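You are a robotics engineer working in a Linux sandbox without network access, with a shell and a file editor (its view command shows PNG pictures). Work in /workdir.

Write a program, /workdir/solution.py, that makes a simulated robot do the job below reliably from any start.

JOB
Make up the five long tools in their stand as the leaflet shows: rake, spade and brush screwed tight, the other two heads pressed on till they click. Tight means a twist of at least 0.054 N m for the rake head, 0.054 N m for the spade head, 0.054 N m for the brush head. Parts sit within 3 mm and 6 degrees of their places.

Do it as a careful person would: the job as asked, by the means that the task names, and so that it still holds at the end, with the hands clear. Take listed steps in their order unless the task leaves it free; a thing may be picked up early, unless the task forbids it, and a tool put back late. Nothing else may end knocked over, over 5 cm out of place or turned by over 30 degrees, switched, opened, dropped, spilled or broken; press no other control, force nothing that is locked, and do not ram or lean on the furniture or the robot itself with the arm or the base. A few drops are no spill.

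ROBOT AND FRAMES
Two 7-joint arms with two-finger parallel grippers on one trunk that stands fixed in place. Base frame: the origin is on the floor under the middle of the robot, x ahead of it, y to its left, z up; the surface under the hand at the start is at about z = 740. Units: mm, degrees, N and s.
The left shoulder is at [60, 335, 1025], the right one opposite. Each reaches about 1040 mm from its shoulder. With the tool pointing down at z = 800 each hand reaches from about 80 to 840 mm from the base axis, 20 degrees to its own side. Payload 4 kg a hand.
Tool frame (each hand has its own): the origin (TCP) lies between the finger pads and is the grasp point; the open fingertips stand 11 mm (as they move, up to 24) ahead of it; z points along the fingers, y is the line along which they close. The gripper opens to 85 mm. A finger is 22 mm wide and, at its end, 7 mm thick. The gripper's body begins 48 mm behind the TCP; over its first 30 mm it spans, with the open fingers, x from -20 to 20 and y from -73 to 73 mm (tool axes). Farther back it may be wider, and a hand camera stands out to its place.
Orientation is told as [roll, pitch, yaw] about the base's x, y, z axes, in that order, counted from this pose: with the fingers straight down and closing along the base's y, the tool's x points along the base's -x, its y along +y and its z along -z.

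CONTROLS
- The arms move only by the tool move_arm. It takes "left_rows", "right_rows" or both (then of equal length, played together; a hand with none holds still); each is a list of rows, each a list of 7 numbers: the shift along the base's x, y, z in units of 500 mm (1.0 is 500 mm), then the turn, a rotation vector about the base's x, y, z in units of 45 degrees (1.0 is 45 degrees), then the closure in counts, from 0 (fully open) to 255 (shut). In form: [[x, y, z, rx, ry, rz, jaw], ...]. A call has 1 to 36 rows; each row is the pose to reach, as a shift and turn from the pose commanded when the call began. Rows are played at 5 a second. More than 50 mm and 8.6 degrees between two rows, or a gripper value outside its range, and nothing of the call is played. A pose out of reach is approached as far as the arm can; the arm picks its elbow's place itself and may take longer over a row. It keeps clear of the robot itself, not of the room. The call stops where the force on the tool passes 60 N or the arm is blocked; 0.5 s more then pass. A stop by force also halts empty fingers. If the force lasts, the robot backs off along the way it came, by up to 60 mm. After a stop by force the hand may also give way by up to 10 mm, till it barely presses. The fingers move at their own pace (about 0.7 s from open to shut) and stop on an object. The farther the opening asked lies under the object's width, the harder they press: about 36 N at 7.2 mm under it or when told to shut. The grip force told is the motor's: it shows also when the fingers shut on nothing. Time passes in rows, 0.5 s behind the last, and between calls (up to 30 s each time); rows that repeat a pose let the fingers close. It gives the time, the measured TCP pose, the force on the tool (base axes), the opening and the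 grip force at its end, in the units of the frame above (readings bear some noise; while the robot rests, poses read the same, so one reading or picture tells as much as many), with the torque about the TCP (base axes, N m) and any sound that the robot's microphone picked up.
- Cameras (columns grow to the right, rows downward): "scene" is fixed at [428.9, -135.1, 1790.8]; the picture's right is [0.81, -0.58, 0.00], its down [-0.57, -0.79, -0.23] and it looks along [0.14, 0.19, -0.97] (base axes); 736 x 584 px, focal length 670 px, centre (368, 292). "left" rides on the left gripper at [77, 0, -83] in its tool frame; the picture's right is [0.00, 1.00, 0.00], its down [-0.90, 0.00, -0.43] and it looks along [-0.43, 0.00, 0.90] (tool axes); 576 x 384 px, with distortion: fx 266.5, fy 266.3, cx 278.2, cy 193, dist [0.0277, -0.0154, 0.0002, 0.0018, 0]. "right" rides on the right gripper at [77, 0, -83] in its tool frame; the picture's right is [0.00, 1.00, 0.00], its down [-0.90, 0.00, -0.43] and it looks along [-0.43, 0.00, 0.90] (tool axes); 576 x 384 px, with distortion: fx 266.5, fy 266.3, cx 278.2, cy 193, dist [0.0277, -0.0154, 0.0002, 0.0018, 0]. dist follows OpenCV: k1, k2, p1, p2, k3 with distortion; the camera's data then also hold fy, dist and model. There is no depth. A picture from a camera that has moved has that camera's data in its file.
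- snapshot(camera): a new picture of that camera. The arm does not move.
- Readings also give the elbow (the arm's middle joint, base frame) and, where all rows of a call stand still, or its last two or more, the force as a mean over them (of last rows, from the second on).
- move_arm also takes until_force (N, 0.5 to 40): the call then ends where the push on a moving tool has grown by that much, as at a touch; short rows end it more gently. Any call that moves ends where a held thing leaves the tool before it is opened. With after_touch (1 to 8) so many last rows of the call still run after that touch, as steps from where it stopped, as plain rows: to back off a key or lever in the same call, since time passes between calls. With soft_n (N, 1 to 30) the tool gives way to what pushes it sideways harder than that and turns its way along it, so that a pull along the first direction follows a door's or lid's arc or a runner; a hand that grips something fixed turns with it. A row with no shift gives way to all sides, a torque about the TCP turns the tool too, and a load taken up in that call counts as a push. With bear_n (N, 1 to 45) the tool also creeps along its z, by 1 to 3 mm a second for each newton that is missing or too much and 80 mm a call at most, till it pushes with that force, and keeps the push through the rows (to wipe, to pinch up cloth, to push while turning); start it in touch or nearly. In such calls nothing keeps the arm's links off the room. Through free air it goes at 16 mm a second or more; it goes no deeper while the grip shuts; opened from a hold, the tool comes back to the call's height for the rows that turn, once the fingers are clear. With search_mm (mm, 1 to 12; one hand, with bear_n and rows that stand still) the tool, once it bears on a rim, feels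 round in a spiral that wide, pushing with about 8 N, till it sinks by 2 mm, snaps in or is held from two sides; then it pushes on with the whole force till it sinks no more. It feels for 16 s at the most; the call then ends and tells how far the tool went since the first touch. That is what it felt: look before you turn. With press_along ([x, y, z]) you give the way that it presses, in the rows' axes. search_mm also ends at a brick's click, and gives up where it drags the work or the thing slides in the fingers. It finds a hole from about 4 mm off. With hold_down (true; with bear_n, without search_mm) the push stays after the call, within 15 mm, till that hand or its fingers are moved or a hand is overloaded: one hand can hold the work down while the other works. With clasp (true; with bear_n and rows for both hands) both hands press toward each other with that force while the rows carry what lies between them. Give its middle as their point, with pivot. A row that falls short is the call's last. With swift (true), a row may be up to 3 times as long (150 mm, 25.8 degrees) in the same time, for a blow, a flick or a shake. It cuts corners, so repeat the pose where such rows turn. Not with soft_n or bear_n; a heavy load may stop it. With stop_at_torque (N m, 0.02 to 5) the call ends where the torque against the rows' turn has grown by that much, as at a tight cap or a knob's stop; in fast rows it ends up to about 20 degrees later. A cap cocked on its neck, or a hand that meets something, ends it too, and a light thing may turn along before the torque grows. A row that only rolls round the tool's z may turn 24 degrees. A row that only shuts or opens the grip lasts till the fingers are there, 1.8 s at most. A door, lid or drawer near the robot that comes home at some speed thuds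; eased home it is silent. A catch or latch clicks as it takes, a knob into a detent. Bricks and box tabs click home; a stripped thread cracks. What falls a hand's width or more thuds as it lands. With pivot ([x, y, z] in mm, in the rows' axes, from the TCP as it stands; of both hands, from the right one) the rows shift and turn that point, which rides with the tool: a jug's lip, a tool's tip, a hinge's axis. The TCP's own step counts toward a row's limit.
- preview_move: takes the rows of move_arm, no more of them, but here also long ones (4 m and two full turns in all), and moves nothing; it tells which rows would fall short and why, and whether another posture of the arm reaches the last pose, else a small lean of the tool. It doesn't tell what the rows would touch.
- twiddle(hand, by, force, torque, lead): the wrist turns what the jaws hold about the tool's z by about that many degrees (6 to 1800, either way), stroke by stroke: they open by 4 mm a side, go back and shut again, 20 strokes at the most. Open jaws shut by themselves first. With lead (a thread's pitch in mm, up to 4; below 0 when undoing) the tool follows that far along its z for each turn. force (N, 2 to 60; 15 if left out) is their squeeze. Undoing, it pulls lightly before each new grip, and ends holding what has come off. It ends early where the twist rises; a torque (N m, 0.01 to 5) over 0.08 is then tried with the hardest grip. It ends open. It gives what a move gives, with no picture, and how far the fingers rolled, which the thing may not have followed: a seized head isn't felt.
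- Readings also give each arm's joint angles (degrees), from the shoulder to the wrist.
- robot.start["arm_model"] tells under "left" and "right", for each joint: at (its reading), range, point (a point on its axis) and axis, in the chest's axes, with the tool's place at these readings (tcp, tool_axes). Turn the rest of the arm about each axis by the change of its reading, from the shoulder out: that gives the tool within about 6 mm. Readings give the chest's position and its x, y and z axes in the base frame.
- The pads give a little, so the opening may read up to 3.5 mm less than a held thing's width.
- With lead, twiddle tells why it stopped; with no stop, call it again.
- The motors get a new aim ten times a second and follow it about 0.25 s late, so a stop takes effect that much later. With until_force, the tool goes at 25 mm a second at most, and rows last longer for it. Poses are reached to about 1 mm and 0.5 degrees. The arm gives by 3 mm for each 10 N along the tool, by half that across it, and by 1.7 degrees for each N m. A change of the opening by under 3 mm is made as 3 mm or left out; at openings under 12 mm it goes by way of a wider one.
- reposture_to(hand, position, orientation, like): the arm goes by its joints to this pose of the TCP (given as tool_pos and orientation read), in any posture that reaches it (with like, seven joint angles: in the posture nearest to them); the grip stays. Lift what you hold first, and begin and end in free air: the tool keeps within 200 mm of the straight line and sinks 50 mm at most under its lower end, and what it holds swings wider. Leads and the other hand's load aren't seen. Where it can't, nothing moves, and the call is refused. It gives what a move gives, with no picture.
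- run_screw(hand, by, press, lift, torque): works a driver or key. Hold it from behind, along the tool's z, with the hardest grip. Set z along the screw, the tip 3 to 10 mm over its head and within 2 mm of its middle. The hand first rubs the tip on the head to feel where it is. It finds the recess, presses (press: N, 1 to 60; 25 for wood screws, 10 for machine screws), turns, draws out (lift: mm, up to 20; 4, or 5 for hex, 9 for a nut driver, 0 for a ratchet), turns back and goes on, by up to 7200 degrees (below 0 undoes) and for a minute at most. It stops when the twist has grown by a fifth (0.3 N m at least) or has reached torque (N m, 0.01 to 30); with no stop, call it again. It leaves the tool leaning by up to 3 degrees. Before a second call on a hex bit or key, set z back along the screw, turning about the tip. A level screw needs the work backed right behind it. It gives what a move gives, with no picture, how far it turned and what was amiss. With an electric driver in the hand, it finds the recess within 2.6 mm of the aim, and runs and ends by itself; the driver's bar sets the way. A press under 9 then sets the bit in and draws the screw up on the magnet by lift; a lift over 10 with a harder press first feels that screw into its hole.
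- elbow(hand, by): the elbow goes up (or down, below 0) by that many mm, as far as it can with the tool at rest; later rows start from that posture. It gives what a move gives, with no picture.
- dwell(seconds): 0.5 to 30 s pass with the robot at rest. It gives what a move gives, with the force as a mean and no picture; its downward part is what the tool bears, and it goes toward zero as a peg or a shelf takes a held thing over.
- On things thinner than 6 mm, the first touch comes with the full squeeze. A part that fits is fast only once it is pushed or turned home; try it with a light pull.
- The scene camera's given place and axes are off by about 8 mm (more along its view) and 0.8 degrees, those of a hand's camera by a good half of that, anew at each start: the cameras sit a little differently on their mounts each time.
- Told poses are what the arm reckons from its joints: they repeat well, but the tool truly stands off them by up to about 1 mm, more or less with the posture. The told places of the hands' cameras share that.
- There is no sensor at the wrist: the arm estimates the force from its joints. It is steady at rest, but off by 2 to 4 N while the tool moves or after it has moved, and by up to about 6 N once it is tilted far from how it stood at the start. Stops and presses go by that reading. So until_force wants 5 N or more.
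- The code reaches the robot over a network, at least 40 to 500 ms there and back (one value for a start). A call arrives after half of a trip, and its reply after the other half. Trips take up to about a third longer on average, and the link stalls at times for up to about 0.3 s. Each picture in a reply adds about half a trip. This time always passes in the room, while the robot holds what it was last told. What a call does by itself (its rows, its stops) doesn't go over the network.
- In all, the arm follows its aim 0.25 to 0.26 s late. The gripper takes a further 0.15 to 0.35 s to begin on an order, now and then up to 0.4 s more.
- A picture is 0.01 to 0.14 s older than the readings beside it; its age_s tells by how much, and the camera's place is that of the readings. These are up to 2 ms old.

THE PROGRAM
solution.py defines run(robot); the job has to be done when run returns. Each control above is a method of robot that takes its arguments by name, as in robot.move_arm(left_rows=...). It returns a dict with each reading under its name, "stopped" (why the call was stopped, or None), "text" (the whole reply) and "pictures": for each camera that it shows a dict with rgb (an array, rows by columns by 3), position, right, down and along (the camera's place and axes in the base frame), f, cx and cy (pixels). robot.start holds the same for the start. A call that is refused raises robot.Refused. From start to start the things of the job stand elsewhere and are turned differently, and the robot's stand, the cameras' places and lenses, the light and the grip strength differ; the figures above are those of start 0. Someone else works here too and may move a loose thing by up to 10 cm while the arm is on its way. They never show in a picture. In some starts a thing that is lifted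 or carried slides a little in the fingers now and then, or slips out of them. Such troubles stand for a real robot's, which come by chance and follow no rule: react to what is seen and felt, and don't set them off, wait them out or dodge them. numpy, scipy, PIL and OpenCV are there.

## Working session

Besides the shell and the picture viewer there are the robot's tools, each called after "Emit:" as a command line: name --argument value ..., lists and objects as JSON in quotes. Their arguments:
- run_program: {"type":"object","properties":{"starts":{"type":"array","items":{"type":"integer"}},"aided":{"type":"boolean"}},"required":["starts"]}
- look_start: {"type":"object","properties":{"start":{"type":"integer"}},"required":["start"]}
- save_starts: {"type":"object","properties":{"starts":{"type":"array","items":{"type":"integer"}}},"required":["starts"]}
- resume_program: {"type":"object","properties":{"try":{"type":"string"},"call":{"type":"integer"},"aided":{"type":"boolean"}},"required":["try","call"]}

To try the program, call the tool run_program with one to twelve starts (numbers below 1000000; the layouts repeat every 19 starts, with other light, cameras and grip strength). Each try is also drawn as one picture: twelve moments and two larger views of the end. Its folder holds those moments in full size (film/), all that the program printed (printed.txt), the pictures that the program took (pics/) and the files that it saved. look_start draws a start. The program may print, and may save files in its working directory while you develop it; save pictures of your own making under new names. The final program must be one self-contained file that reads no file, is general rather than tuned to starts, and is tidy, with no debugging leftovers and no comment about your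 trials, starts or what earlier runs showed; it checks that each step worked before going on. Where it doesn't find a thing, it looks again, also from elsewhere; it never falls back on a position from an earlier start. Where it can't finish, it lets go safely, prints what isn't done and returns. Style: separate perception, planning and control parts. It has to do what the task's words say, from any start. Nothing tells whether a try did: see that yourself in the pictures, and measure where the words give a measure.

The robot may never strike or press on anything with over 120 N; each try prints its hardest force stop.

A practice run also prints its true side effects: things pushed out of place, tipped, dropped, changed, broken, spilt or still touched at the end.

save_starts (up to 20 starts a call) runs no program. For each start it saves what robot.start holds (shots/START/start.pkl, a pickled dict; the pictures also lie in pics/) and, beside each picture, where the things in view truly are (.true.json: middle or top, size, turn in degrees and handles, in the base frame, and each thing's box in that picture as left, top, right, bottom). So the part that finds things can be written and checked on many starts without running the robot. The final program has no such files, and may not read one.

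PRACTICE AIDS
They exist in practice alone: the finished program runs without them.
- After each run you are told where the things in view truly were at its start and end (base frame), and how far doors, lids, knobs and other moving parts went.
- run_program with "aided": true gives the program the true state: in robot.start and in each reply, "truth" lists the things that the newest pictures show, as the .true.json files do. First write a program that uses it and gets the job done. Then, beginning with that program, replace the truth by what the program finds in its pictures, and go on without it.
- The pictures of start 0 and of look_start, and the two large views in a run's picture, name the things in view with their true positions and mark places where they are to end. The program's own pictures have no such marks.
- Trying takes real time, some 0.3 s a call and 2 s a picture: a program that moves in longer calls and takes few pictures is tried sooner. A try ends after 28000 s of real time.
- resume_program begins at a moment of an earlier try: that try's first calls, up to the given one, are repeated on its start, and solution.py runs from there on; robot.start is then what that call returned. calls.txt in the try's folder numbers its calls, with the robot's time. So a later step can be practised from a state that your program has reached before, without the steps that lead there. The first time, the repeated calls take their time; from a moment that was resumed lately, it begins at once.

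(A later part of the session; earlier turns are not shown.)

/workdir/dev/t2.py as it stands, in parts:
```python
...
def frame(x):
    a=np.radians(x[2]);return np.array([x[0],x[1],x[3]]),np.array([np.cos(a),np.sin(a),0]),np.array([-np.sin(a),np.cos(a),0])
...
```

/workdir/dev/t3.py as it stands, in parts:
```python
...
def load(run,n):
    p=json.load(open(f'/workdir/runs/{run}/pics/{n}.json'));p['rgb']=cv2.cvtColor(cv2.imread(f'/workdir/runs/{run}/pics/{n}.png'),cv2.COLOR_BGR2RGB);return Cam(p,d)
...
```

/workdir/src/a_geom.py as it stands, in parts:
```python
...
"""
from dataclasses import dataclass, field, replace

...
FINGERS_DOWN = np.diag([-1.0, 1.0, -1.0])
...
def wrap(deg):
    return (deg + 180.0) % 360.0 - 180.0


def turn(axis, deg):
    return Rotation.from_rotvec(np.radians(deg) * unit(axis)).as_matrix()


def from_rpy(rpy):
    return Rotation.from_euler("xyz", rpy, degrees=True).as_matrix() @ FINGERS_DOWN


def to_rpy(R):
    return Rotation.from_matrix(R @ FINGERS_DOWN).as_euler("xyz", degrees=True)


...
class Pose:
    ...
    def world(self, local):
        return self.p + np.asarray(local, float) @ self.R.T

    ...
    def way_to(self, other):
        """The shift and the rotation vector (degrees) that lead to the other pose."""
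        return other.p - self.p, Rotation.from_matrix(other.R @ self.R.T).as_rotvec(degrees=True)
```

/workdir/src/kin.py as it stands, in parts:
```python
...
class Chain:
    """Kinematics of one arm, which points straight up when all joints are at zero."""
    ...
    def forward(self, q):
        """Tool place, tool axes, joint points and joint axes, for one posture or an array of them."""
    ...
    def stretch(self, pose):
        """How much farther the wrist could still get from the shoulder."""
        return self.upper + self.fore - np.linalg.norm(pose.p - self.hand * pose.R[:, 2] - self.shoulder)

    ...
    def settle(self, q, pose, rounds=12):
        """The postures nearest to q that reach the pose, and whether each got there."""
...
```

```bash
cd /workdir; cat > src/b_things.py <<'EOF'


# ======================================================================================================
# The kit, and what is known of the workplace
# ======================================================================================================

COLOURS = ("red", "yellow", "green", "blue", "white")
SLOTS = range(5)
TABLE = 740.0
STAND_HALF, STAND_HEIGHT = np.array([147.0, 40.0]), 42.0
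HOLE_PITCH, HOLE_ROW, HOLE_SIDE, HOLE_DEPTH, DOT_ROW, DOT_RADIUS = 55.0, 8.0, 16.7, 32.0, -20.0, 8.0
GRIP_LENGTH, SHAFT_END, SHAFT_RADIUS, STUD_RADIUS = 80.0, 150.0, 4.0, 2.5
SOCKET_LENGTH, SOCKET_RADIUS = 14.0, 6.75
LEAFLET_HALF, LEAFLET_LENGTH, LEAFLET_SLOPE = 215.0, 345.0, 51.0


@dataclass(frozen=True)
class Kind:
    """A sort of part. Lengths along it count from its base: the butt of a handle, the mouth of a head."""
    name: str
    role: str
    slot: int
    length: float
    width: float        # across the fingers, where it is gripped
    bulk: tuple         # the greatest half width and half thickness
    rest: tuple         # height of the base and slope of the axis as it lies on the table
    screwed: bool = False


HANDLES = [Kind(f"{colour} handle", "handle", slot, 160.0, 16.0, (8.0, 8.0), (8.0, 0.0))
           for slot, colour in enumerate(COLOURS)]
FERRULE = Kind("ferrule", "ferrule", -1, 15.0, 16.0, (8.0, 8.0), (8.0, 0.0))
RAKE = Kind("rake", "head", 0, 44.0, 13.5, (14.0, 6.75), (9.3, -11.0), screwed=True)
SPADE = Kind("spade", "head", 1, 52.0, 13.5, (12.0, 6.75), (8.9, -9.0), screwed=True)
BRUSH = Kind("brush", "head", 2, 42.0, 13.5, (7.5, 7.5), (6.75, 1.0), screwed=True)
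TAMPER = Kind("tamper", "head", 3, 42.0, 13.5, (13.5, 13.5), (7.9, 7.5))
WIPER = Kind("wiper", "head", 4, 46.0, 13.5, (14.0, 8.0), (8.0, 0.0))
HEADS = [RAKE, SPADE, BRUSH, TAMPER, WIPER]


@dataclass(frozen=True, eq=False)
class Part:
    """A part and its frame: the origin is its base, z its axis, y the way in which it is widest."""
    kind: Kind
    pose: Pose

    @staticmethod
    def lying(kind, middle, direction):
        height, slope = kind.rest
        R = turn(Z, direction) @ turn(Y, 90.0 - slope)
        base = np.array([*middle[:2], 0.0]) - R[:, 2] * kind.length / 2
        return Part(kind, Pose(np.array([*base[:2], TABLE + height]), R))

    @staticmethod
    def standing(kind, base, facing=0.0):
        return Part(kind, Pose(np.asarray(base, float), turn(Z, facing)))

    @property
    def axis(self):
        return self.pose.R[:, 2]

    @property
    def upright(self):
        return self.axis[2] > 0.7

    @property
    def middle(self):
        return self.at(self.kind.length / 2)

    def at(self, length):
        return self.pose.p + length * self.axis

    def held_by(self, tool):
        """The same part, told in the tool's frame."""
        return Part(self.kind, Pose(tool.local(self.pose.p), tool.R.T @ self.pose.R))

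    def carried_to(self, tool):
        """A part told in the tool's frame, now in the base frame."""
        return Part(self.kind, Pose(tool.world(self.pose.p), tool.R @ self.pose.R))


@dataclass(frozen=True, eq=False)
class Stand:
    """The middle of the stand's top, and the bearing from its red end to its white end."""
    top: np.ndarray
    yaw: float

    @property
    def pose(self):
        return Pose(self.top, turn(Z, self.yaw))

    @property
    def inward(self):
        """The bearing, square to the row of holes, that leads away from the robot."""
        return wrap(2 * (self.yaw + 90.0)) / 2

    def hole(self, slot):
        return self.pose.world([(slot - 2) * HOLE_PITCH, HOLE_ROW, 0.0])

    def dot(self, slot):
        return self.pose.world([(slot - 2) * HOLE_PITCH, DOT_ROW, 0.6])

    def seated(self, kind, slot):
        """A part as it sits when it is home."""
        height = {"handle": 0.0, "ferrule": GRIP_LENGTH, "head": SHAFT_END}[kind.role] - HOLE_DEPTH
        return Part.standing(kind, self.hole(slot) + height * Z, self.inward)


@dataclass
class World:
    """What is known of the workplace. The first values are cautious limits that hold until it has been seen."""
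    front: float = 300.0        # x of the table's edge
    wall: float = 470.0         # y of the wall on the left
    border: float = -450.0      # y where the neighbour's mat begins
    leaflet: tuple = (np.array([760.0, 0.0]), 0.0, 600.0)   # middle of its foot, bearing of its lean, half width
    stand: Stand = None
    loose: list = field(default_factory=list)
    fitted: set = field(default_factory=set)                # (role, slot)

    def without(self, part):
        return replace(self, loose=[other for other in self.loose if other is not part])

    def in_stand(self):
        kinds = {"handle": HANDLES, "ferrule": [FERRULE] * 5, "head": HEADS}
        return [(slot, self.stand.seated(kinds[role][slot], slot)) for role, slot in sorted(self.fitted)]
EOF
cat > src/p1_space.py <<'EOF'


# ======================================================================================================
# Planning: the robot's shape, the room it has, and its postures
# ======================================================================================================

FINGER_HALF_WIDTH, FINGER_THICKNESS = 11.0, 7.0
CAMERA_PLACE = np.array([77.0, 0.0, -83.0])


def fingertip(opening):
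    """How far the fingertips stand ahead of the TCP: they swing back as they open."""
    return np.sqrt(57.15 ** 2 - (opening / 2 - 5.0) ** 2) - 32.5


def beads(a, b, radius, count):
    """Spheres (x, y, z, radius) in a row."""
    return np.c_[np.linspace(a, b, count), np.full(count, radius)]


@lru_cache(maxsize=None)
def hand_shape(opening):
    """The hand as spheres in the tool's frame."""
    h, tip = opening / 2, fingertip(opening)
    knee, heel = (h + 18 + 0.06 * opening, tip - 48), (55 + 0.11 * opening, -65 - 0.35 * opening)
    finger = [beads([x, h + y, tip - back], [x, h + y, tip - 37], 1.5, 7)
              for x in (-9.5, -3.0, 3.0, 9.5) for y, back in ((1.5, 1.5), (5.5, 1.5), (8.5, 7.0))]
    for x in (-1, 1):
        finger += [beads([7 * x, *knee], [7 * x, *heel], 7.5, 7), beads([6 * x, *heel], [6 * x, 30, -92], 9, 4),
                   beads([13 * x, h + 7, tip - 44], [13 * x, 13, -80], 7.5, 7)]
    finger = np.concatenate(finger)
    body = [beads([0, -12, -68], [0, 12, -68], 21, 2), beads([0, -22, -92], [0, 22, -92], 26, 2),
            beads([0, 0, -122], [0, 0, -180], 42, 4), beads([0, 0, -205], [0, 0, -310], 50, 4),
            beads([83, 0, -101], [83, 0, -101], 22, 1), beads([48, 0, -121], [64, 0, -114], 10, 2),
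            beads([57, -28, -158], [57, 28, -158], 23, 4), beads([-38, 0, -102], [-38, 0, -102], 26, 1)]
    return np.concatenate([finger, finger * [1, -1, 1, 1], *body])


def part_shape(part):
    """A part as spheres."""
    kind = part.kind
    if kind.role == "handle":
        return np.r_[beads(part.at(6), part.at(74), 11, 7), beads(part.at(85), part.at(157), 4.5, 10)]
    if kind.role == "ferrule":
        return beads(part.middle, part.middle, 10, 1)
    return np.r_[beads(part.at(6), part.at(12), 8, 2), beads(part.at(26), part.at(kind.length - 9), kind.bulk[0], 3)]


def placed(spheres, p, R):
    """Spheres of the tool's frame at one tool pose or at an array of them."""
    centres = spheres[:, :3] @ np.swapaxes(R, -1, -2) + p[..., None, :]
    return np.concatenate([centres, np.broadcast_to(spheres[:, 3:], centres.shape[:-1] + (1,))], -1)


def arm_shape(joints):
    """Upper arm and forearm as spheres, from the joints' points."""
    shoulder, elbow, wrist = (joints[..., i, None, :] for i in (1, 3, 5))
    share = np.linspace(0.25, 1.0, 6)[:, None]
    centres = np.concatenate([shoulder + share * (elbow - shoulder), elbow + share * (wrist - elbow)], -2)
    return np.concatenate([centres, np.full(centres.shape[:-1] + (1,), 62.0)], -1)


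def block(pose, low, high, rounding=0.0):
    """An obstacle: the box between two corners of a frame, grown all round by `rounding`."""
    low, high = np.array(low, float), np.array(high, float)
    return pose.world((low + high) / 2), pose.R, (high - low) / 2, rounding


def part_blocks(part):
    kind, (w, t) = part.kind, part.kind.bulk
    if kind.role == "handle":
        return [block(part.pose, [-t, -w, 0], [t, w, GRIP_LENGTH]),
                block(part.pose, [0, 0, GRIP_LENGTH], [0, 0, kind.length - SHAFT_RADIUS], SHAFT_RADIUS)]
    if kind.role == "ferrule":
        return [block(part.pose, [-3, -3, 4], [3, 3, kind.length - 4], 5.0)]
    return [block(part.pose, [-3, -3, 3], [3, 3, 16], 4.0),
            block(part.pose, [3 - t, 3 - w, 19], [t - 3, w - 3, kind.length - 2], 3.0)]


def stand_block(stand):
    return block(stand.pose, [*-STAND_HALF, -STAND_HEIGHT], [*STAND_HALF, 0.0])


def room_blocks(world):
    floor = Pose(np.zeros(3), np.eye(3))
    foot, lean, half = world.leaflet
    sheet = Pose(np.array([*foot, TABLE]), turn(Z, lean) @ turn(Y, 90.0 - LEAFLET_SLOPE))
    return [block(floor, [world.front - 20, -2000, 0], [2000, 2000, TABLE - 2]),
            block(floor, [-1000, world.wall, 0], [2000, 2000, 3000], 10.0),
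            block(floor, [world.front, -2000, 0], [2000, world.border - 150, TABLE + 170]),
            block(floor, [-200, -430, 0], [160, 430, 900], 10.0),
            block(sheet, [0, -half, -50], [150, half, LEAFLET_LENGTH], 6.0)]


class Space:
    """Tells how much room there is between spheres and a set of obstacles."""

    def __init__(self, blocks):
        centres, R, self.half, self.rounding = (np.array(column, np.float32) for column in zip(*blocks))
        self.axes = R.transpose(1, 2, 0).reshape(3, -1)
        self.offsets = np.einsum("mi,mij->jm", centres, R)

    def room(self, spheres):
        spheres = spheres.astype(np.float32)
        local = (spheres[..., :3] @ self.axes).reshape(spheres.shape[:-1] + self.offsets.shape) - self.offsets
        out = np.abs(local) - self.half.T
        distance = np.sqrt(np.square(np.maximum(out, 0)).sum(-2)) + np.minimum(out.max(-2), 0) - self.rounding
        return (distance.min(-1) - spheres[..., 3]).min(-1)
EOF
cat > src/p2_motion.py <<'EOF'


class Reach:
    """Postures and routes for one arm, with one shape of hand and load, among one set of obstacles."""

    def __init__(self, chain, blocks, opening, load=None):
        self.chain, self.space = chain, Space(blocks)
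        self.shape = hand_shape(round(opening))
        if load is not None:
            self.shape = np.r_[self.shape, part_shape(load)]

    def hand_room(self, poses):
        p, R = np.array([pose.p for pose in poses]), np.array([pose.R for pose in poses])
        return float(self.space.room(placed(self.shape, p, R)).min())

    def room(self, q):
        p, R, joints, _ = self.chain.forward(q)
        return self.space.room(np.concatenate([placed(self.shape, p, R), arm_shape(joints)], -2))

    def postures(self, poses, near=None):
        """(cost, posture) for the first pose from which the arm can go on through the others, the best first."""
        chain = self.chain
        if min(chain.stretch(pose) for pose in poses) < 10.0:
            return []
        q = chain.postures(poses[0])
        q = q[chain.slack(q) > 5.0]
        cost, good, first = 0.3 * np.abs(q[:, 2]), np.ones(len(q), bool), None
        for pose in poses if len(q) else ():
            q, there = chain.settle(q, pose)
            first = q if first is None else first
            slack, room = chain.slack(q), self.space.room(arm_shape(chain.forward(q)[2]))
            good &= there & (slack > 5.0) & (room > 5.0)
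            strain = np.maximum(25 - slack, 0) + np.maximum(25 - np.abs(q[:, 5]), 0) + np.maximum(40 - room, 0) / 2
            cost = cost + 2 * strain / len(poses)
        if near is not None and len(q):
            cost = cost + 0.1 * np.abs(first - near).sum(axis=1)
        return [(cost[i], first[i]) for i in np.argsort(cost) if good[i]]

    def route(self, start, goal):
        """Postures that lead from one posture to another in short legs and touch nothing, or None."""
        need = min(10.0, self.room(start) - 1.0, self.room(goal) - 1.0)
        exits, entries = self._detours(start, need), self._detours(goal, need)
        ways = sorted(((a + b + np.linalg.norm(pa - pb), i, j) for i, (a, pa, _) in enumerate(exits)
                       for j, (b, pb, _) in enumerate(entries)))
        for _, i, j in ways:
            a, b = exits[i][2], entries[j][2]
            middle = self._legs(a[-1] if a else start, b[-1] if b else goal, need)
            if middle is not None:
                return a + middle + (b[-2::-1] + [goal] if b else [])
        return None

    def _detours(self, q, need):
        """(length, end, legs) of the clear ways from a posture up and back into more open air."""
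        p, R = self.chain.forward(q)[:2]
        high = max(TABLE + 260 - p[2], 30.0)
        ways = [(0.0, p, [])]
        for shift in ([0, 0, 60], [-70, 0, 20], [0, 0, high], [-70, 0, high], [-140, 0, 60], [0, 0, high + 70]):
            pose = Pose(p + shift, R)
            end, there = self.chain.settle(q, pose) if self.chain.stretch(pose) > 5.0 else (q, False)
            legs = self._legs(q, end, need) if there else None
            if legs is not None:
                ways.append((np.linalg.norm(shift), pose.p, legs))
        return ways

    def _legs(self, start, goal, need):
        """Blends the joints but keeps the TCP on the straight line."""
        chain = self.chain
        p0, p1 = chain.forward(start)[0], chain.forward(goal)[0]
        count = max(1, int(np.ceil(max(np.abs(goal - start).max() / 50, np.linalg.norm(p1 - p0) / 300))))
        legs, last = [], start
        for share in np.arange(1, count + 1) / count:
            q = start + share * (goal - start)
            if share < 1.0:
                pose = Pose(p0 + share * (p1 - p0), chain.forward(q)[1])
                bent, there = chain.settle(q, pose)
                q = bent if there and chain.slack(bent) > 3.0 and np.abs(bent - q).max() < 30.0 else q
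            steps = np.linspace(last, q, 4 + int(np.abs(q - last).sum() / 4))
            heights = chain.forward(steps)[0][:, 2]
            if chain.slack(q) < 3.0 or heights.min() < min(heights[[0, -1]]) - 35 or self.room(steps).min() < need:
                return None
            legs.append(q)
            last = q
        return legs
EOF
cat > src/c1_hand.py <<'EOF'


# ======================================================================================================
# Control: one arm
# ======================================================================================================

class Mishap(Exception):
    """A step did not work out; it may be worth another go."""


class Hand:
    """One arm: its orders and its latest readings."""
    SHUT = 255.0

    def __init__(self, robot, side):
        self.robot, self.side = robot, side
        self.chain = Chain(robot.start["arm_model"][side], np.array(robot.start["chest position"]))
        self.jaw, self.opening, self.load = 0.0, 85.0, None
        self._read(robot.start)
        self.aim = self.pose

    def _read(self, reply):
        side = self.side
        self.pose = Pose(np.array(reply[f"{side}_tool_pos"], float), from_rpy(reply[f"{side}_orientation"]))
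        self.q = np.array(reply[f"{side}_joint angles"], float)
        self.width = reply[f"{side}_gripper_width"]
        self.torque = np.array(reply[f"{side}_torque"], float)
        return reply

    def _play(self, rows, goal, **options):
        reply = self._read(self.robot.move_arm(**{f"{self.side}_rows": rows}, **options))
        strayed = np.linalg.norm(self.pose.p - goal.p) > 4.0
        self.aim = self.pose if reply["stopped"] or strayed or "bear_n" in options else goal
        return reply

    def line(self, goal, step=25.0, turn_step=8.0, **options):
        """Moves straight to a pose; tells whether the call was stopped on the way."""
        shift, twist = self.aim.way_to(goal)
        count = int(np.clip(np.ceil(max(np.linalg.norm(shift) / step, np.linalg.norm(twist) / turn_step)), 1, 36))
        rows = [[*(shift * k / count / 500), *(twist * k / count / 45), self.jaw] for k in range(1, count + 1)]
        return bool(self._play(rows, goal, **options)["stopped"])

    def go(self, goal, **options):
        """Moves straight to a pose that has to be reached."""
        if self.line(goal, **options) or np.linalg.norm(self.pose.p - goal.p) > 4.0:
            raise Mishap(f"the {self.side} hand did not get where it should")

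    def trim(self, goal):
        """Takes out what is left of the way to a pose, by the readings."""
        for _ in range(3):
            shift, twist = self.pose.way_to(goal)
            if np.linalg.norm(shift) < 0.7 and np.linalg.norm(twist) < 0.7:
                return
            self.go(Pose(self.aim.p + shift, goal.R @ self.pose.R.T @ self.aim.R))

    def press_down(self, force, seconds):
        """Bears down on the spot; tells whether a click was heard."""
        rows = [[0.0] * 6 + [self.jaw]] * round(5 * seconds)
        return "snap" in str(self._play(rows, self.aim, bear_n=force, press_along=[0, 0, -1]).get("heard"))

    def open(self, opening):
        self.opening, self.load = opening, None
        self._set_jaw(float(np.interp(opening, [0.0, 18.5, 38.5, 85.0], [253.0, 200.0, 140.0, 0.0])))

    def shut(self):
        self._set_jaw(self.SHUT)
        self.opening = self.width

    def _set_jaw(self, jaw):
        if jaw != self.jaw:
            self.jaw = jaw
            self._play([[0.0] * 6 + [jaw]], self.aim)

    def swing(self, q):
        """Goes by the joints to a posture."""
        self.aim = Pose(*self.chain.forward(q)[:2])
        try:
            reply = self.robot.reposture_to(hand=self.side, position=self.aim.p.tolist(),
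                                            orientation=to_rpy(self.aim.R).tolist(), like=q.tolist())
        except self.robot.Refused as refusal:
            self.aim = self.pose
            raise Mishap(f"the {self.side} arm was refused a move: {refusal}")
        if self._read(reply)["stopped"] or np.linalg.norm(self.pose.p - self.aim.p) > 5.0:
            self.aim = self.pose
            raise Mishap(f"the {self.side} arm was stopped on its way")

    def picture(self):
        self._read(self.robot.dwell(seconds=0.5))
        return Picture(self.side, self.robot.snapshot(camera=self.side)["pictures"][self.side], self.pose, self.width)
EOF
sed -i 's/^from dataclasses import dataclass, field, replace/import warnings\nfrom dataclasses import dataclass, field, replace\nfrom functools import lru_cache/' src/a_geom.py
python3 - <<'EOF'
s=open('/workdir/src/a_geom.py').read()
s=s.replace('''def to_rpy(R):
    return Rotation.from_matrix(R @ FINGERS_DOWN).as_euler("xyz", degrees=True)''','''def to_rpy(R):
    with warnings.catch_warnings(action="ignore"):  # a level tool has many equally good sets of angles
        return Rotation.from_matrix(R @ FINGERS_DOWN).as_euler("xyz", degrees=True)''')
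open('/workdir/src/a_geom.py','w').write(s)
EOF
python3 --version; python3 - <<'EOF'
import pickle
st=pickle.load(open('/workdir/shots/0/start.pkl','rb'))
p=st['pictures']['left']; print({k:v for k,v in p.items() if k!='rgb'})
EOF
```

```text
Python 3.13.15
{'position': array([ 452.6,  124.5, 1107.3]), 'right': array([-1.e-03,  1.e+00,  7.e-04]), 'down': array([9.023e-01, 5.000e-04, 4.311e-01]), 'along': array([ 0.4311,  0.0011, -0.9024]), 'f': 266.5, 'cx': 278.2, 'cy': 193.0, 'fy': 266.3, 'dist': array([ 0.0277, -0.0154,  0.0002,  0.0018,  0.    ]), 'model': 'radial', 'age_s': 0.028}
```

```bash
cd /workdir; ls; ls src dev runs; wc -l src/*; cat src/a_geom.py src/b_things.py
```

```text
dev
pics
runs
shots
solution.py
src
start0
dev:
a.png
b.png
c.png
cam.py
d0r.npy
g.py
kin.py
lib0.py
lib1.py
m0.png
m1.png
m2.png
m3.png
m4.png
mont.py
montage.py
o0.png
o1.png
ortho.py
t1.py
t2.py
t3.py
t4.py
t5.py
tab.py

runs:
002_start13
003_start0
004_start0
005_start0
006_start0
007_start0
008_start0
009_start0
010_start0
011_start0
012_start0
013_start0
014_start0
015_start0
016_start0
017_start0
018_start0

src:
a_geom.py
b_things.py
c1_hand.py
kin.py
p1_space.py
p2_motion.py
   79 src/a_geom.py
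  125 src/b_things.py
   89 src/c1_hand.py
   74 src/kin.py
  108 src/p1_space.py
   83 src/p2_motion.py
  558 total
"""Makes up the five long tools in their stand: handles, ferrules, screw-on heads, press-on heads.

The file has four parts: geometry and the parts' sizes, perception, planning, and control.
Lengths are in mm, angles in degrees, forces in N, all in the robot's base frame unless said otherwise.
"""
import warnings
from dataclasses import dataclass, field, replace
from functools import lru_cache

import cv2
import numpy as np
from scipy import ndimage
from scipy.optimize import least_squares
from scipy.spatial.transform import Rotation

# ======================================================================================================
# Geometry
# ======================================================================================================

X, Y, Z = np.eye(3)
FINGERS_DOWN = np.diag([-1.0, 1.0, -1.0])


def unit(v):
    v = np.asarray(v, float)
    return v / np.linalg.norm(v, axis=-1, keepdims=True)


def heading(deg):
    return np.array([np.cos(np.radians(deg)), np.sin(np.radians(deg)), 0.0])


def bearing(v):
    return float(np.degrees(np.arctan2(v[1], v[0])))


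def wrap(deg):
    return (deg + 180.0) % 360.0 - 180.0


def turn(axis, deg):
    return Rotation.from_rotvec(np.radians(deg) * unit(axis)).as_matrix()


def from_rpy(rpy):
    return Rotation.from_euler("xyz", rpy, degrees=True).as_matrix() @ FINGERS_DOWN


def to_rpy(R):
    with warnings.catch_warnings(action="ignore"):  # a level tool has many equally good sets of angles
        return Rotation.from_matrix(R @ FINGERS_DOWN).as_euler("xyz", degrees=True)


def tool_axes(camera_side, lean=0.0, roll=0.0):
    """Fingers down with the camera towards the bearing `camera_side`; `lean` swings the fingers that way too."""
    return from_rpy([0.0, lean, camera_side + 180.0]) @ turn(X, roll)


@dataclass(frozen=True, eq=False)
class Pose:
    p: np.ndarray
    R: np.ndarray

    def shifted(self, d):
        return Pose(self.p + d, self.R)

    def turned(self, R, about=None):
        about = self.p if about is None else about
        return Pose(about + R @ (self.p - about), R @ self.R)

    def world(self, local):
        return self.p + np.asarray(local, float) @ self.R.T

    def local(self, world):
        return (np.asarray(world, float) - self.p) @ self.R

    def way_to(self, other):
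        """The shift and the rotation vector (degrees) that lead to the other pose."""
        return other.p - self.p, Rotation.from_matrix(other.R @ self.R.T).as_rotvec(degrees=True)


# ======================================================================================================
# The kit, and what is known of the workplace
# ======================================================================================================

COLOURS = ("red", "yellow", "green", "blue", "white")
SLOTS = range(5)
TABLE = 740.0
STAND_HALF, STAND_HEIGHT = np.array([147.0, 40.0]), 42.0
HOLE_PITCH, HOLE_ROW, HOLE_SIDE, HOLE_DEPTH, DOT_ROW, DOT_RADIUS = 55.0, 8.0, 16.7, 32.0, -20.0, 8.0
GRIP_LENGTH, SHAFT_END, SHAFT_RADIUS, STUD_RADIUS = 80.0, 150.0, 4.0, 2.5
SOCKET_LENGTH, SOCKET_RADIUS = 14.0, 6.75
LEAFLET_HALF, LEAFLET_LENGTH, LEAFLET_SLOPE = 215.0, 345.0, 51.0


@dataclass(frozen=True)
class Kind:
    """A sort of part. Lengths along it count from its base: the butt of a handle, the mouth of a head."""
    name: str
    role: str
    slot: int
    length: float
    width: float        # across the fingers, where it is gripped
    bulk: tuple         # the greatest half width and half thickness
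    rest: tuple         # height of the base and slope of the axis as it lies on the table
    screwed: bool = False


HANDLES = [Kind(f"{colour} handle", "handle", slot, 160.0, 16.0, (8.0, 8.0), (8.0, 0.0))
           for slot, colour in enumerate(COLOURS)]
FERRULE = Kind("ferrule", "ferrule", -1, 15.0, 16.0, (8.0, 8.0), (8.0, 0.0))
RAKE = Kind("rake", "head", 0, 44.0, 13.5, (14.0, 6.75), (9.3, -11.0), screwed=True)
SPADE = Kind("spade", "head", 1, 52.0, 13.5, (12.0, 6.75), (8.9, -9.0), screwed=True)
BRUSH = Kind("brush", "head", 2, 42.0, 13.5, (7.5, 7.5), (6.75, 1.0), screwed=True)
TAMPER = Kind("tamper", "head", 3, 42.0, 13.5, (13.5, 13.5), (7.9, 7.5))
WIPER = Kind("wiper", "head", 4, 46.0, 13.5, (14.0, 8.0), (8.0, 0.0))
HEADS = [RAKE, SPADE, BRUSH, TAMPER, WIPER]


@dataclass(frozen=True, eq=False)
class Part:
    """A part and its frame: the origin is its base, z its axis, y the way in which it is widest."""
    kind: Kind
    pose: Pose

    @staticmethod
    def lying(kind, middle, direction):
        height, slope = kind.rest
        R = turn(Z, direction) @ turn(Y, 90.0 - slope)
        base = np.array([*middle[:2], 0.0]) - R[:, 2] * kind.length / 2
        return Part(kind, Pose(np.array([*base[:2], TABLE + height]), R))

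    @staticmethod
    def standing(kind, base, facing=0.0):
        return Part(kind, Pose(np.asarray(base, float), turn(Z, facing)))

    @property
    def axis(self):
        return self.pose.R[:, 2]

    @property
    def upright(self):
        return self.axis[2] > 0.7

    @property
    def middle(self):
        return self.at(self.kind.length / 2)

    def at(self, length):
        return self.pose.p + length * self.axis

    def held_by(self, tool):
        """The same part, told in the tool's frame."""
        return Part(self.kind, Pose(tool.local(self.pose.p), tool.R.T @ self.pose.R))

    def carried_to(self, tool):
        """A part told in the tool's frame, now in the base frame."""
        return Part(self.kind, Pose(tool.world(self.pose.p), tool.R @ self.pose.R))


@dataclass(frozen=True, eq=False)
class Stand:
    """The middle of the stand's top, and the bearing from its red end to its white end."""
    top: np.ndarray
    yaw: float

    @property
    def pose(self):
        return Pose(self.top, turn(Z, self.yaw))

    @property
    def inward(self):
        """The bearing, square to the row of holes, that leads away from the robot."""
        return wrap(2 * (self.yaw + 90.0)) / 2

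    def hole(self, slot):
        return self.pose.world([(slot - 2) * HOLE_PITCH, HOLE_ROW, 0.0])

    def dot(self, slot):
        return self.pose.world([(slot - 2) * HOLE_PITCH, DOT_ROW, 0.6])

    def seated(self, kind, slot):
        """A part as it sits when it is home."""
        height = {"handle": 0.0, "ferrule": GRIP_LENGTH, "head": SHAFT_END}[kind.role] - HOLE_DEPTH
        return Part.standing(kind, self.hole(slot) + height * Z, self.inward)


@dataclass
class World:
    """What is known of the workplace. The first values are cautious limits that hold until it has been seen."""
    front: float = 300.0        # x of the table's edge
    wall: float = 470.0         # y of the wall on the left
    border: float = -450.0      # y where the neighbour's mat begins
    leaflet: tuple = (np.array([760.0, 0.0]), 0.0, 600.0)   # middle of its foot, bearing of its lean, half width
    stand: Stand = None
    loose: list = field(default_factory=list)
    fitted: set = field(default_factory=set)                # (role, slot)

    def without(self, part):
        return replace(self, loose=[other for other in self.loose if other is not part])

    def in_stand(self):
        kinds = {"handle": HANDLES, "ferrule": [FERRULE] * 5, "head": HEADS}
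        return [(slot, self.stand.seated(kinds[role][slot], slot)) for role, slot in sorted(self.fitted)]
```

```bash
cd /workdir; cat src/p1_space.py src/kin.py src/p2_motion.py src/c1_hand.py
```

```text
# ======================================================================================================
# Planning: the robot's shape, the room it has, and its postures
# ======================================================================================================

FINGER_HALF_WIDTH, FINGER_THICKNESS = 11.0, 7.0
CAMERA_PLACE = np.array([77.0, 0.0, -83.0])


def fingertip(opening):
    """How far the fingertips stand ahead of the TCP: they swing back as they open."""
    return np.sqrt(57.15 ** 2 - (opening / 2 - 5.0) ** 2) - 32.5


def beads(a, b, radius, count):
    """Spheres (x, y, z, radius) in a row."""
    return np.c_[np.linspace(a, b, count), np.full(count, radius)]


@lru_cache(maxsize=None)
def hand_shape(opening):
    """The hand as spheres in the tool's frame."""
    h, tip = opening / 2, fingertip(opening)
    knee, heel = (h + 18 + 0.06 * opening, tip - 48), (55 + 0.11 * opening, -65 - 0.35 * opening)
    finger = [beads([x, h + y, tip - back], [x, h + y, tip - 37], 1.5, 7)
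              for x in (-9.5, -3.0, 3.0, 9.5) for y, back in ((1.5, 1.5), (5.5, 1.5), (8.5, 7.0))]
    for x in (-1, 1):
        finger += [beads([7 * x, *knee], [7 * x, *heel], 7.5, 7), beads([6 * x, *heel], [6 * x, 30, -92], 9, 4),
                   beads([13 * x, h + 7, tip - 44], [13 * x, 13, -80], 7.5, 7)]
    finger = np.concatenate(finger)
    body = [beads([0, -12, -68], [0, 12, -68], 21, 2), beads([0, -22, -92], [0, 22, -92], 26, 2),
            beads([0, 0, -122], [0, 0, -180], 42, 4), beads([0, 0, -205], [0, 0, -310], 50, 4),
            beads([83, 0, -101], [83, 0, -101], 22, 1), beads([48, 0, -121], [64, 0, -114], 10, 2),
            beads([57, -28, -158], [57, 28, -158], 23, 4), beads([-38, 0, -102], [-38, 0, -102], 26, 1)]
    return np.concatenate([finger, finger * [1, -1, 1, 1], *body])


def part_shape(part):
    """A part as spheres."""
    kind = part.kind
    if kind.role == "handle":
        return np.r_[beads(part.at(6), part.at(74), 11, 7), beads(part.at(85), part.at(157), 4.5, 10)]
    if kind.role == "ferrule":
        return beads(part.middle, part.middle, 10, 1)
    return np.r_[beads(part.at(6), part.at(12), 8, 2), beads(part.at(26), part.at(kind.length - 9), kind.bulk[0], 3)]


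def placed(spheres, p, R):
    """Spheres of the tool's frame at one tool pose or at an array of them."""
    centres = spheres[:, :3] @ np.swapaxes(R, -1, -2) + p[..., None, :]
    return np.concatenate([centres, np.broadcast_to(spheres[:, 3:], centres.shape[:-1] + (1,))], -1)


def arm_shape(joints):
    """Upper arm and forearm as spheres, from the joints' points."""
    shoulder, elbow, wrist = (joints[..., i, None, :] for i in (1, 3, 5))
    share = np.linspace(0.25, 1.0, 6)[:, None]
    centres = np.concatenate([shoulder + share * (elbow - shoulder), elbow + share * (wrist - elbow)], -2)
    return np.concatenate([centres, np.full(centres.shape[:-1] + (1,), 62.0)], -1)


def block(pose, low, high, rounding=0.0):
    """An obstacle: the box between two corners of a frame, grown all round by `rounding`."""
    low, high = np.array(low, float), np.array(high, float)
    return pose.world((low + high) / 2), pose.R, (high - low) / 2, rounding


def part_blocks(part):
    kind, (w, t) = part.kind, part.kind.bulk
    if kind.role == "handle":
        return [block(part.pose, [-t, -w, 0], [t, w, GRIP_LENGTH]),
                block(part.pose, [0, 0, GRIP_LENGTH], [0, 0, kind.length - SHAFT_RADIUS], SHAFT_RADIUS)]
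    if kind.role == "ferrule":
        return [block(part.pose, [-3, -3, 4], [3, 3, kind.length - 4], 5.0)]
    return [block(part.pose, [-3, -3, 3], [3, 3, 16], 4.0),
            block(part.pose, [3 - t, 3 - w, 19], [t - 3, w - 3, kind.length - 2], 3.0)]


def stand_block(stand):
    return block(stand.pose, [*-STAND_HALF, -STAND_HEIGHT], [*STAND_HALF, 0.0])


def room_blocks(world):
    floor = Pose(np.zeros(3), np.eye(3))
    foot, lean, half = world.leaflet
    sheet = Pose(np.array([*foot, TABLE]), turn(Z, lean) @ turn(Y, 90.0 - LEAFLET_SLOPE))
    return [block(floor, [world.front - 20, -2000, 0], [2000, 2000, TABLE - 2]),
            block(floor, [-1000, world.wall, 0], [2000, 2000, 3000], 10.0),
            block(floor, [world.front, -2000, 0], [2000, world.border - 150, TABLE + 170]),
            block(floor, [-200, -430, 0], [160, 430, 900], 10.0),
            block(sheet, [0, -half, -50], [150, half, LEAFLET_LENGTH], 6.0)]


class Space:
    """Tells how much room there is between spheres and a set of obstacles."""

    def __init__(self, blocks):
        centres, R, self.half, self.rounding = (np.array(column, np.float32) for column in zip(*blocks))
        self.axes = R.transpose(1, 2, 0).reshape(3, -1)
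        self.offsets = np.einsum("mi,mij->jm", centres, R)

    def room(self, spheres):
        spheres = spheres.astype(np.float32)
        local = (spheres[..., :3] @ self.axes).reshape(spheres.shape[:-1] + self.offsets.shape) - self.offsets
        out = np.abs(local) - self.half.T
        distance = np.sqrt(np.square(np.maximum(out, 0)).sum(-2)) + np.minimum(out.max(-2), 0) - self.rounding
        return (distance.min(-1) - spheres[..., 3]).min(-1)


def spin(axis, rad):
    """Rotation matrices about one axis, for an array of angles."""
    k = np.array([[0, -axis[2], axis[1]], [axis[2], 0, -axis[0]], [-axis[1], axis[0], 0]])
    rad = np.asarray(rad)[..., None, None]
    return np.eye(3) + np.sin(rad) * k + (1 - np.cos(rad)) * (k @ k)


class Chain:
    """Kinematics of one arm, which points straight up when all joints are at zero."""

    def __init__(self, model, chest):
        self.low, self.high = np.array(model["range"], float).T
        self.points, self.axes = np.array(model["point"]) + chest, unit(model["axis"])
        self.tcp, self.tool = np.array(model["tcp"]) + chest, np.array(model["tool_axes"]).T
        self.tcp, self.tool, self.points, self.axes = self.forward(-np.array(model["at"], float))
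        self.signs = np.sign(self.axes.sum(axis=1))
        self.shoulder = self.points[1]
        self.upper, self.fore, self.hand = np.diff([*self.points[1::2, 2], self.tcp[2]])

    def forward(self, q):
        """Tool place, tool axes, joint points and joint axes, for one posture or an array of them."""
        q = np.radians(q)
        R, t = np.broadcast_to(np.eye(3), q.shape[:-1] + (3, 3)), np.zeros(q.shape[:-1] + (3,))
        points, axes = [], []
        for i in range(7):
            points.append(R @ self.points[i] + t)
            axes.append(R @ self.axes[i])
            R = R @ spin(self.axes[i], q[..., i])
            t = points[-1] - R @ self.points[i]
        return R @ self.tcp + t, R @ self.tool, np.stack(points, -2), np.stack(axes, -2)

    def stretch(self, pose):
        """How much farther the wrist could still get from the shoulder."""
        return self.upper + self.fore - np.linalg.norm(pose.p - self.hand * pose.R[:, 2] - self.shoulder)

    def slack(self, q):
        return np.minimum(q - self.low, self.high - q).min(axis=-1)

    def postures(self, pose, swivels=np.radians(np.arange(-100, 101, 10))):
        """Rough postures for a pose: the elbow at each swivel, the wrist bent either way."""
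        wrist = pose.p - self.hand * pose.R[:, 2]
        d = np.linalg.norm(wrist - self.shoulder)
        along = (self.upper ** 2 - self.fore ** 2 + d * d) / (2 * d)
        if abs(along) >= self.upper:
            return np.empty((0, 7))
        n = (wrist - self.shoulder) / d
        up = unit(Z - n * n[2])
        ring = np.outer(np.cos(swivels), up) + np.outer(np.sin(swivels), np.cross(n, up))
        upper = n * along + ring * np.sqrt(self.upper ** 2 - along ** 2)
        R, angles = np.eye(3), []
        for link in (upper, n * d - upper):
            v = unit(np.einsum("...ji,...j->...i", R, link))
            angles += [np.arctan2(v[:, 1], v[:, 0]), np.arccos(v[:, 2])]
            R = R @ spin(Z, angles[-2]) @ spin(Y, angles[-1])
        M = R.transpose(0, 2, 1) @ pose.R @ self.tool.T
        q = [np.stack(angles + [np.arctan2(s * M[:, 1, 2], s * M[:, 0, 2]), s * np.arccos(M[:, 2, 2].clip(-1, 1)),
                                np.arctan2(s * M[:, 2, 1], -s * M[:, 2, 0])], 1) for s in (1, -1)]
        return np.degrees(np.concatenate(q)) * self.signs

    def settle(self, q, pose, rounds=12):
        """The postures nearest to q that reach the pose, and whether each got there."""
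        q = np.array(q, float)
        for _ in range(rounds):
            p, R, points, axes = self.forward(q)
            twist = Rotation.from_matrix(pose.R @ np.swapaxes(R, -1, -2)).as_rotvec()
            error = np.concatenate([pose.p - p, 300 * twist], -1)
            if np.abs(error).max() < 0.05:
                break
            J = np.concatenate([np.cross(axes, p[..., None, :] - points), 300 * axes], -1)
            weights = np.linalg.solve(np.swapaxes(J, -1, -2) @ J + 25 * np.eye(6), error[..., None])
            q = q + np.degrees((J @ weights)[..., 0]).clip(-20, 20)
        return q, np.abs(error).max(axis=-1) < 1.0


class Reach:
    """Postures and routes for one arm, with one shape of hand and load, among one set of obstacles."""

    def __init__(self, chain, blocks, opening, load=None):
        self.chain, self.space = chain, Space(blocks)
        self.shape = hand_shape(round(opening))
        if load is not None:
            self.shape = np.r_[self.shape, part_shape(load)]

    def hand_room(self, poses):
        p, R = np.array([pose.p for pose in poses]), np.array([pose.R for pose in poses])
        return float(self.space.room(placed(self.shape, p, R)).min())

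    def room(self, q):
        p, R, joints, _ = self.chain.forward(q)
        return self.space.room(np.concatenate([placed(self.shape, p, R), arm_shape(joints)], -2))

    def postures(self, poses, near=None):
        """(cost, posture) for the first pose from which the arm can go on through the others, the best first."""
        chain = self.chain
        if min(chain.stretch(pose) for pose in poses) < 10.0:
            return []
        q = chain.postures(poses[0])
        q = q[chain.slack(q) > 5.0]
        cost, good, first = 0.3 * np.abs(q[:, 2]), np.ones(len(q), bool), None
        for pose in poses if len(q) else ():
            q, there = chain.settle(q, pose)
            first = q if first is None else first
            slack, room = chain.slack(q), self.space.room(arm_shape(chain.forward(q)[2]))
            good &= there & (slack > 5.0) & (room > 5.0)
            strain = np.maximum(25 - slack, 0) + np.maximum(25 - np.abs(q[:, 5]), 0) + np.maximum(40 - room, 0) / 2
            cost = cost + 2 * strain / len(poses)
        if near is not None and len(q):
            cost = cost + 0.1 * np.abs(first - near).sum(axis=1)
        return [(cost[i], first[i]) for i in np.argsort(cost) if good[i]]

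    def route(self, start, goal):
        """Postures that lead from one posture to another in short legs and touch nothing, or None."""
        need = min(10.0, self.room(start) - 1.0, self.room(goal) - 1.0)
        exits, entries = self._detours(start, need), self._detours(goal, need)
        ways = sorted(((a + b + np.linalg.norm(pa - pb), i, j) for i, (a, pa, _) in enumerate(exits)
                       for j, (b, pb, _) in enumerate(entries)))
        for _, i, j in ways:
            a, b = exits[i][2], entries[j][2]
            middle = self._legs(a[-1] if a else start, b[-1] if b else goal, need)
            if middle is not None:
                return a + middle + (b[-2::-1] + [goal] if b else [])
        return None

    def _detours(self, q, need):
        """(length, end, legs) of the clear ways from a posture up and back into more open air."""
        p, R = self.chain.forward(q)[:2]
        high = max(TABLE + 260 - p[2], 30.0)
        ways = [(0.0, p, [])]
        for shift in ([0, 0, 60], [-70, 0, 20], [0, 0, high], [-70, 0, high], [-140, 0, 60], [0, 0, high + 70]):
            pose = Pose(p + shift, R)
            end, there = self.chain.settle(q, pose) if self.chain.stretch(pose) > 5.0 else (q, False)
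            legs = self._legs(q, end, need) if there else None
            if legs is not None:
                ways.append((np.linalg.norm(shift), pose.p, legs))
        return ways

    def _legs(self, start, goal, need):
        """Blends the joints but keeps the TCP on the straight line."""
        chain = self.chain
        p0, p1 = chain.forward(start)[0], chain.forward(goal)[0]
        count = max(1, int(np.ceil(max(np.abs(goal - start).max() / 50, np.linalg.norm(p1 - p0) / 300))))
        legs, last = [], start
        for share in np.arange(1, count + 1) / count:
            q = start + share * (goal - start)
            if share < 1.0:
                pose = Pose(p0 + share * (p1 - p0), chain.forward(q)[1])
                bent, there = chain.settle(q, pose)
                q = bent if there and chain.slack(bent) > 3.0 and np.abs(bent - q).max() < 30.0 else q
            steps = np.linspace(last, q, 4 + int(np.abs(q - last).sum() / 4))
            heights = chain.forward(steps)[0][:, 2]
            if chain.slack(q) < 3.0 or heights.min() < min(heights[[0, -1]]) - 35 or self.room(steps).min() < need:
                return None
            legs.append(q)
            last = q
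        return legs


# ======================================================================================================
# Control: one arm
# ======================================================================================================

class Mishap(Exception):
    """A step did not work out; it may be worth another go."""


class Hand:
    """One arm: its orders and its latest readings."""
    SHUT = 255.0

    def __init__(self, robot, side):
        self.robot, self.side = robot, side
        self.chain = Chain(robot.start["arm_model"][side], np.array(robot.start["chest position"]))
        self.jaw, self.opening, self.load = 0.0, 85.0, None
        self._read(robot.start)
        self.aim = self.pose

    def _read(self, reply):
        side = self.side
        self.pose = Pose(np.array(reply[f"{side}_tool_pos"], float), from_rpy(reply[f"{side}_orientation"]))
        self.q = np.array(reply[f"{side}_joint angles"], float)
        self.width = reply[f"{side}_gripper_width"]
        self.torque = np.array(reply[f"{side}_torque"], float)
        return reply

    def _play(self, rows, goal, **options):
        reply = self._read(self.robot.move_arm(**{f"{self.side}_rows": rows}, **options))
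        strayed = np.linalg.norm(self.pose.p - goal.p) > 4.0
        self.aim = self.pose if reply["stopped"] or strayed or "bear_n" in options else goal
        return reply

    def line(self, goal, step=25.0, turn_step=8.0, **options):
        """Moves straight to a pose; tells whether the call was stopped on the way."""
        shift, twist = self.aim.way_to(goal)
        count = int(np.clip(np.ceil(max(np.linalg.norm(shift) / step, np.linalg.norm(twist) / turn_step)), 1, 36))
        rows = [[*(shift * k / count / 500), *(twist * k / count / 45), self.jaw] for k in range(1, count + 1)]
        return bool(self._play(rows, goal, **options)["stopped"])

    def go(self, goal, **options):
        """Moves straight to a pose that has to be reached."""
        if self.line(goal, **options) or np.linalg.norm(self.pose.p - goal.p) > 4.0:
            raise Mishap(f"the {self.side} hand did not get where it should")

    def trim(self, goal):
        """Takes out what is left of the way to a pose, by the readings."""
        for _ in range(3):
            shift, twist = self.pose.way_to(goal)
            if np.linalg.norm(shift) < 0.7 and np.linalg.norm(twist) < 0.7:
                return
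            self.go(Pose(self.aim.p + shift, goal.R @ self.pose.R.T @ self.aim.R))

    def press_down(self, force, seconds):
        """Bears down on the spot; tells whether a click was heard."""
        rows = [[0.0] * 6 + [self.jaw]] * round(5 * seconds)
        return "snap" in str(self._play(rows, self.aim, bear_n=force, press_along=[0, 0, -1]).get("heard"))

    def open(self, opening):
        self.opening, self.load = opening, None
        self._set_jaw(float(np.interp(opening, [0.0, 18.5, 38.5, 85.0], [253.0, 200.0, 140.0, 0.0])))

    def shut(self):
        self._set_jaw(self.SHUT)
        self.opening = self.width

    def _set_jaw(self, jaw):
        if jaw != self.jaw:
            self.jaw = jaw
            self._play([[0.0] * 6 + [jaw]], self.aim)

    def swing(self, q):
        """Goes by the joints to a posture."""
        self.aim = Pose(*self.chain.forward(q)[:2])
        try:
            reply = self.robot.reposture_to(hand=self.side, position=self.aim.p.tolist(),
                                            orientation=to_rpy(self.aim.R).tolist(), like=q.tolist())
        except self.robot.Refused as refusal:
            self.aim = self.pose
            raise Mishap(f"the {self.side} arm was refused a move: {refusal}")
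        if self._read(reply)["stopped"] or np.linalg.norm(self.pose.p - self.aim.p) > 5.0:
            self.aim = self.pose
            raise Mishap(f"the {self.side} arm was stopped on its way")

    def picture(self):
        self._read(self.robot.dwell(seconds=0.5))
        return Picture(self.side, self.robot.snapshot(camera=self.side)["pictures"][self.side], self.pose, self.width)
```

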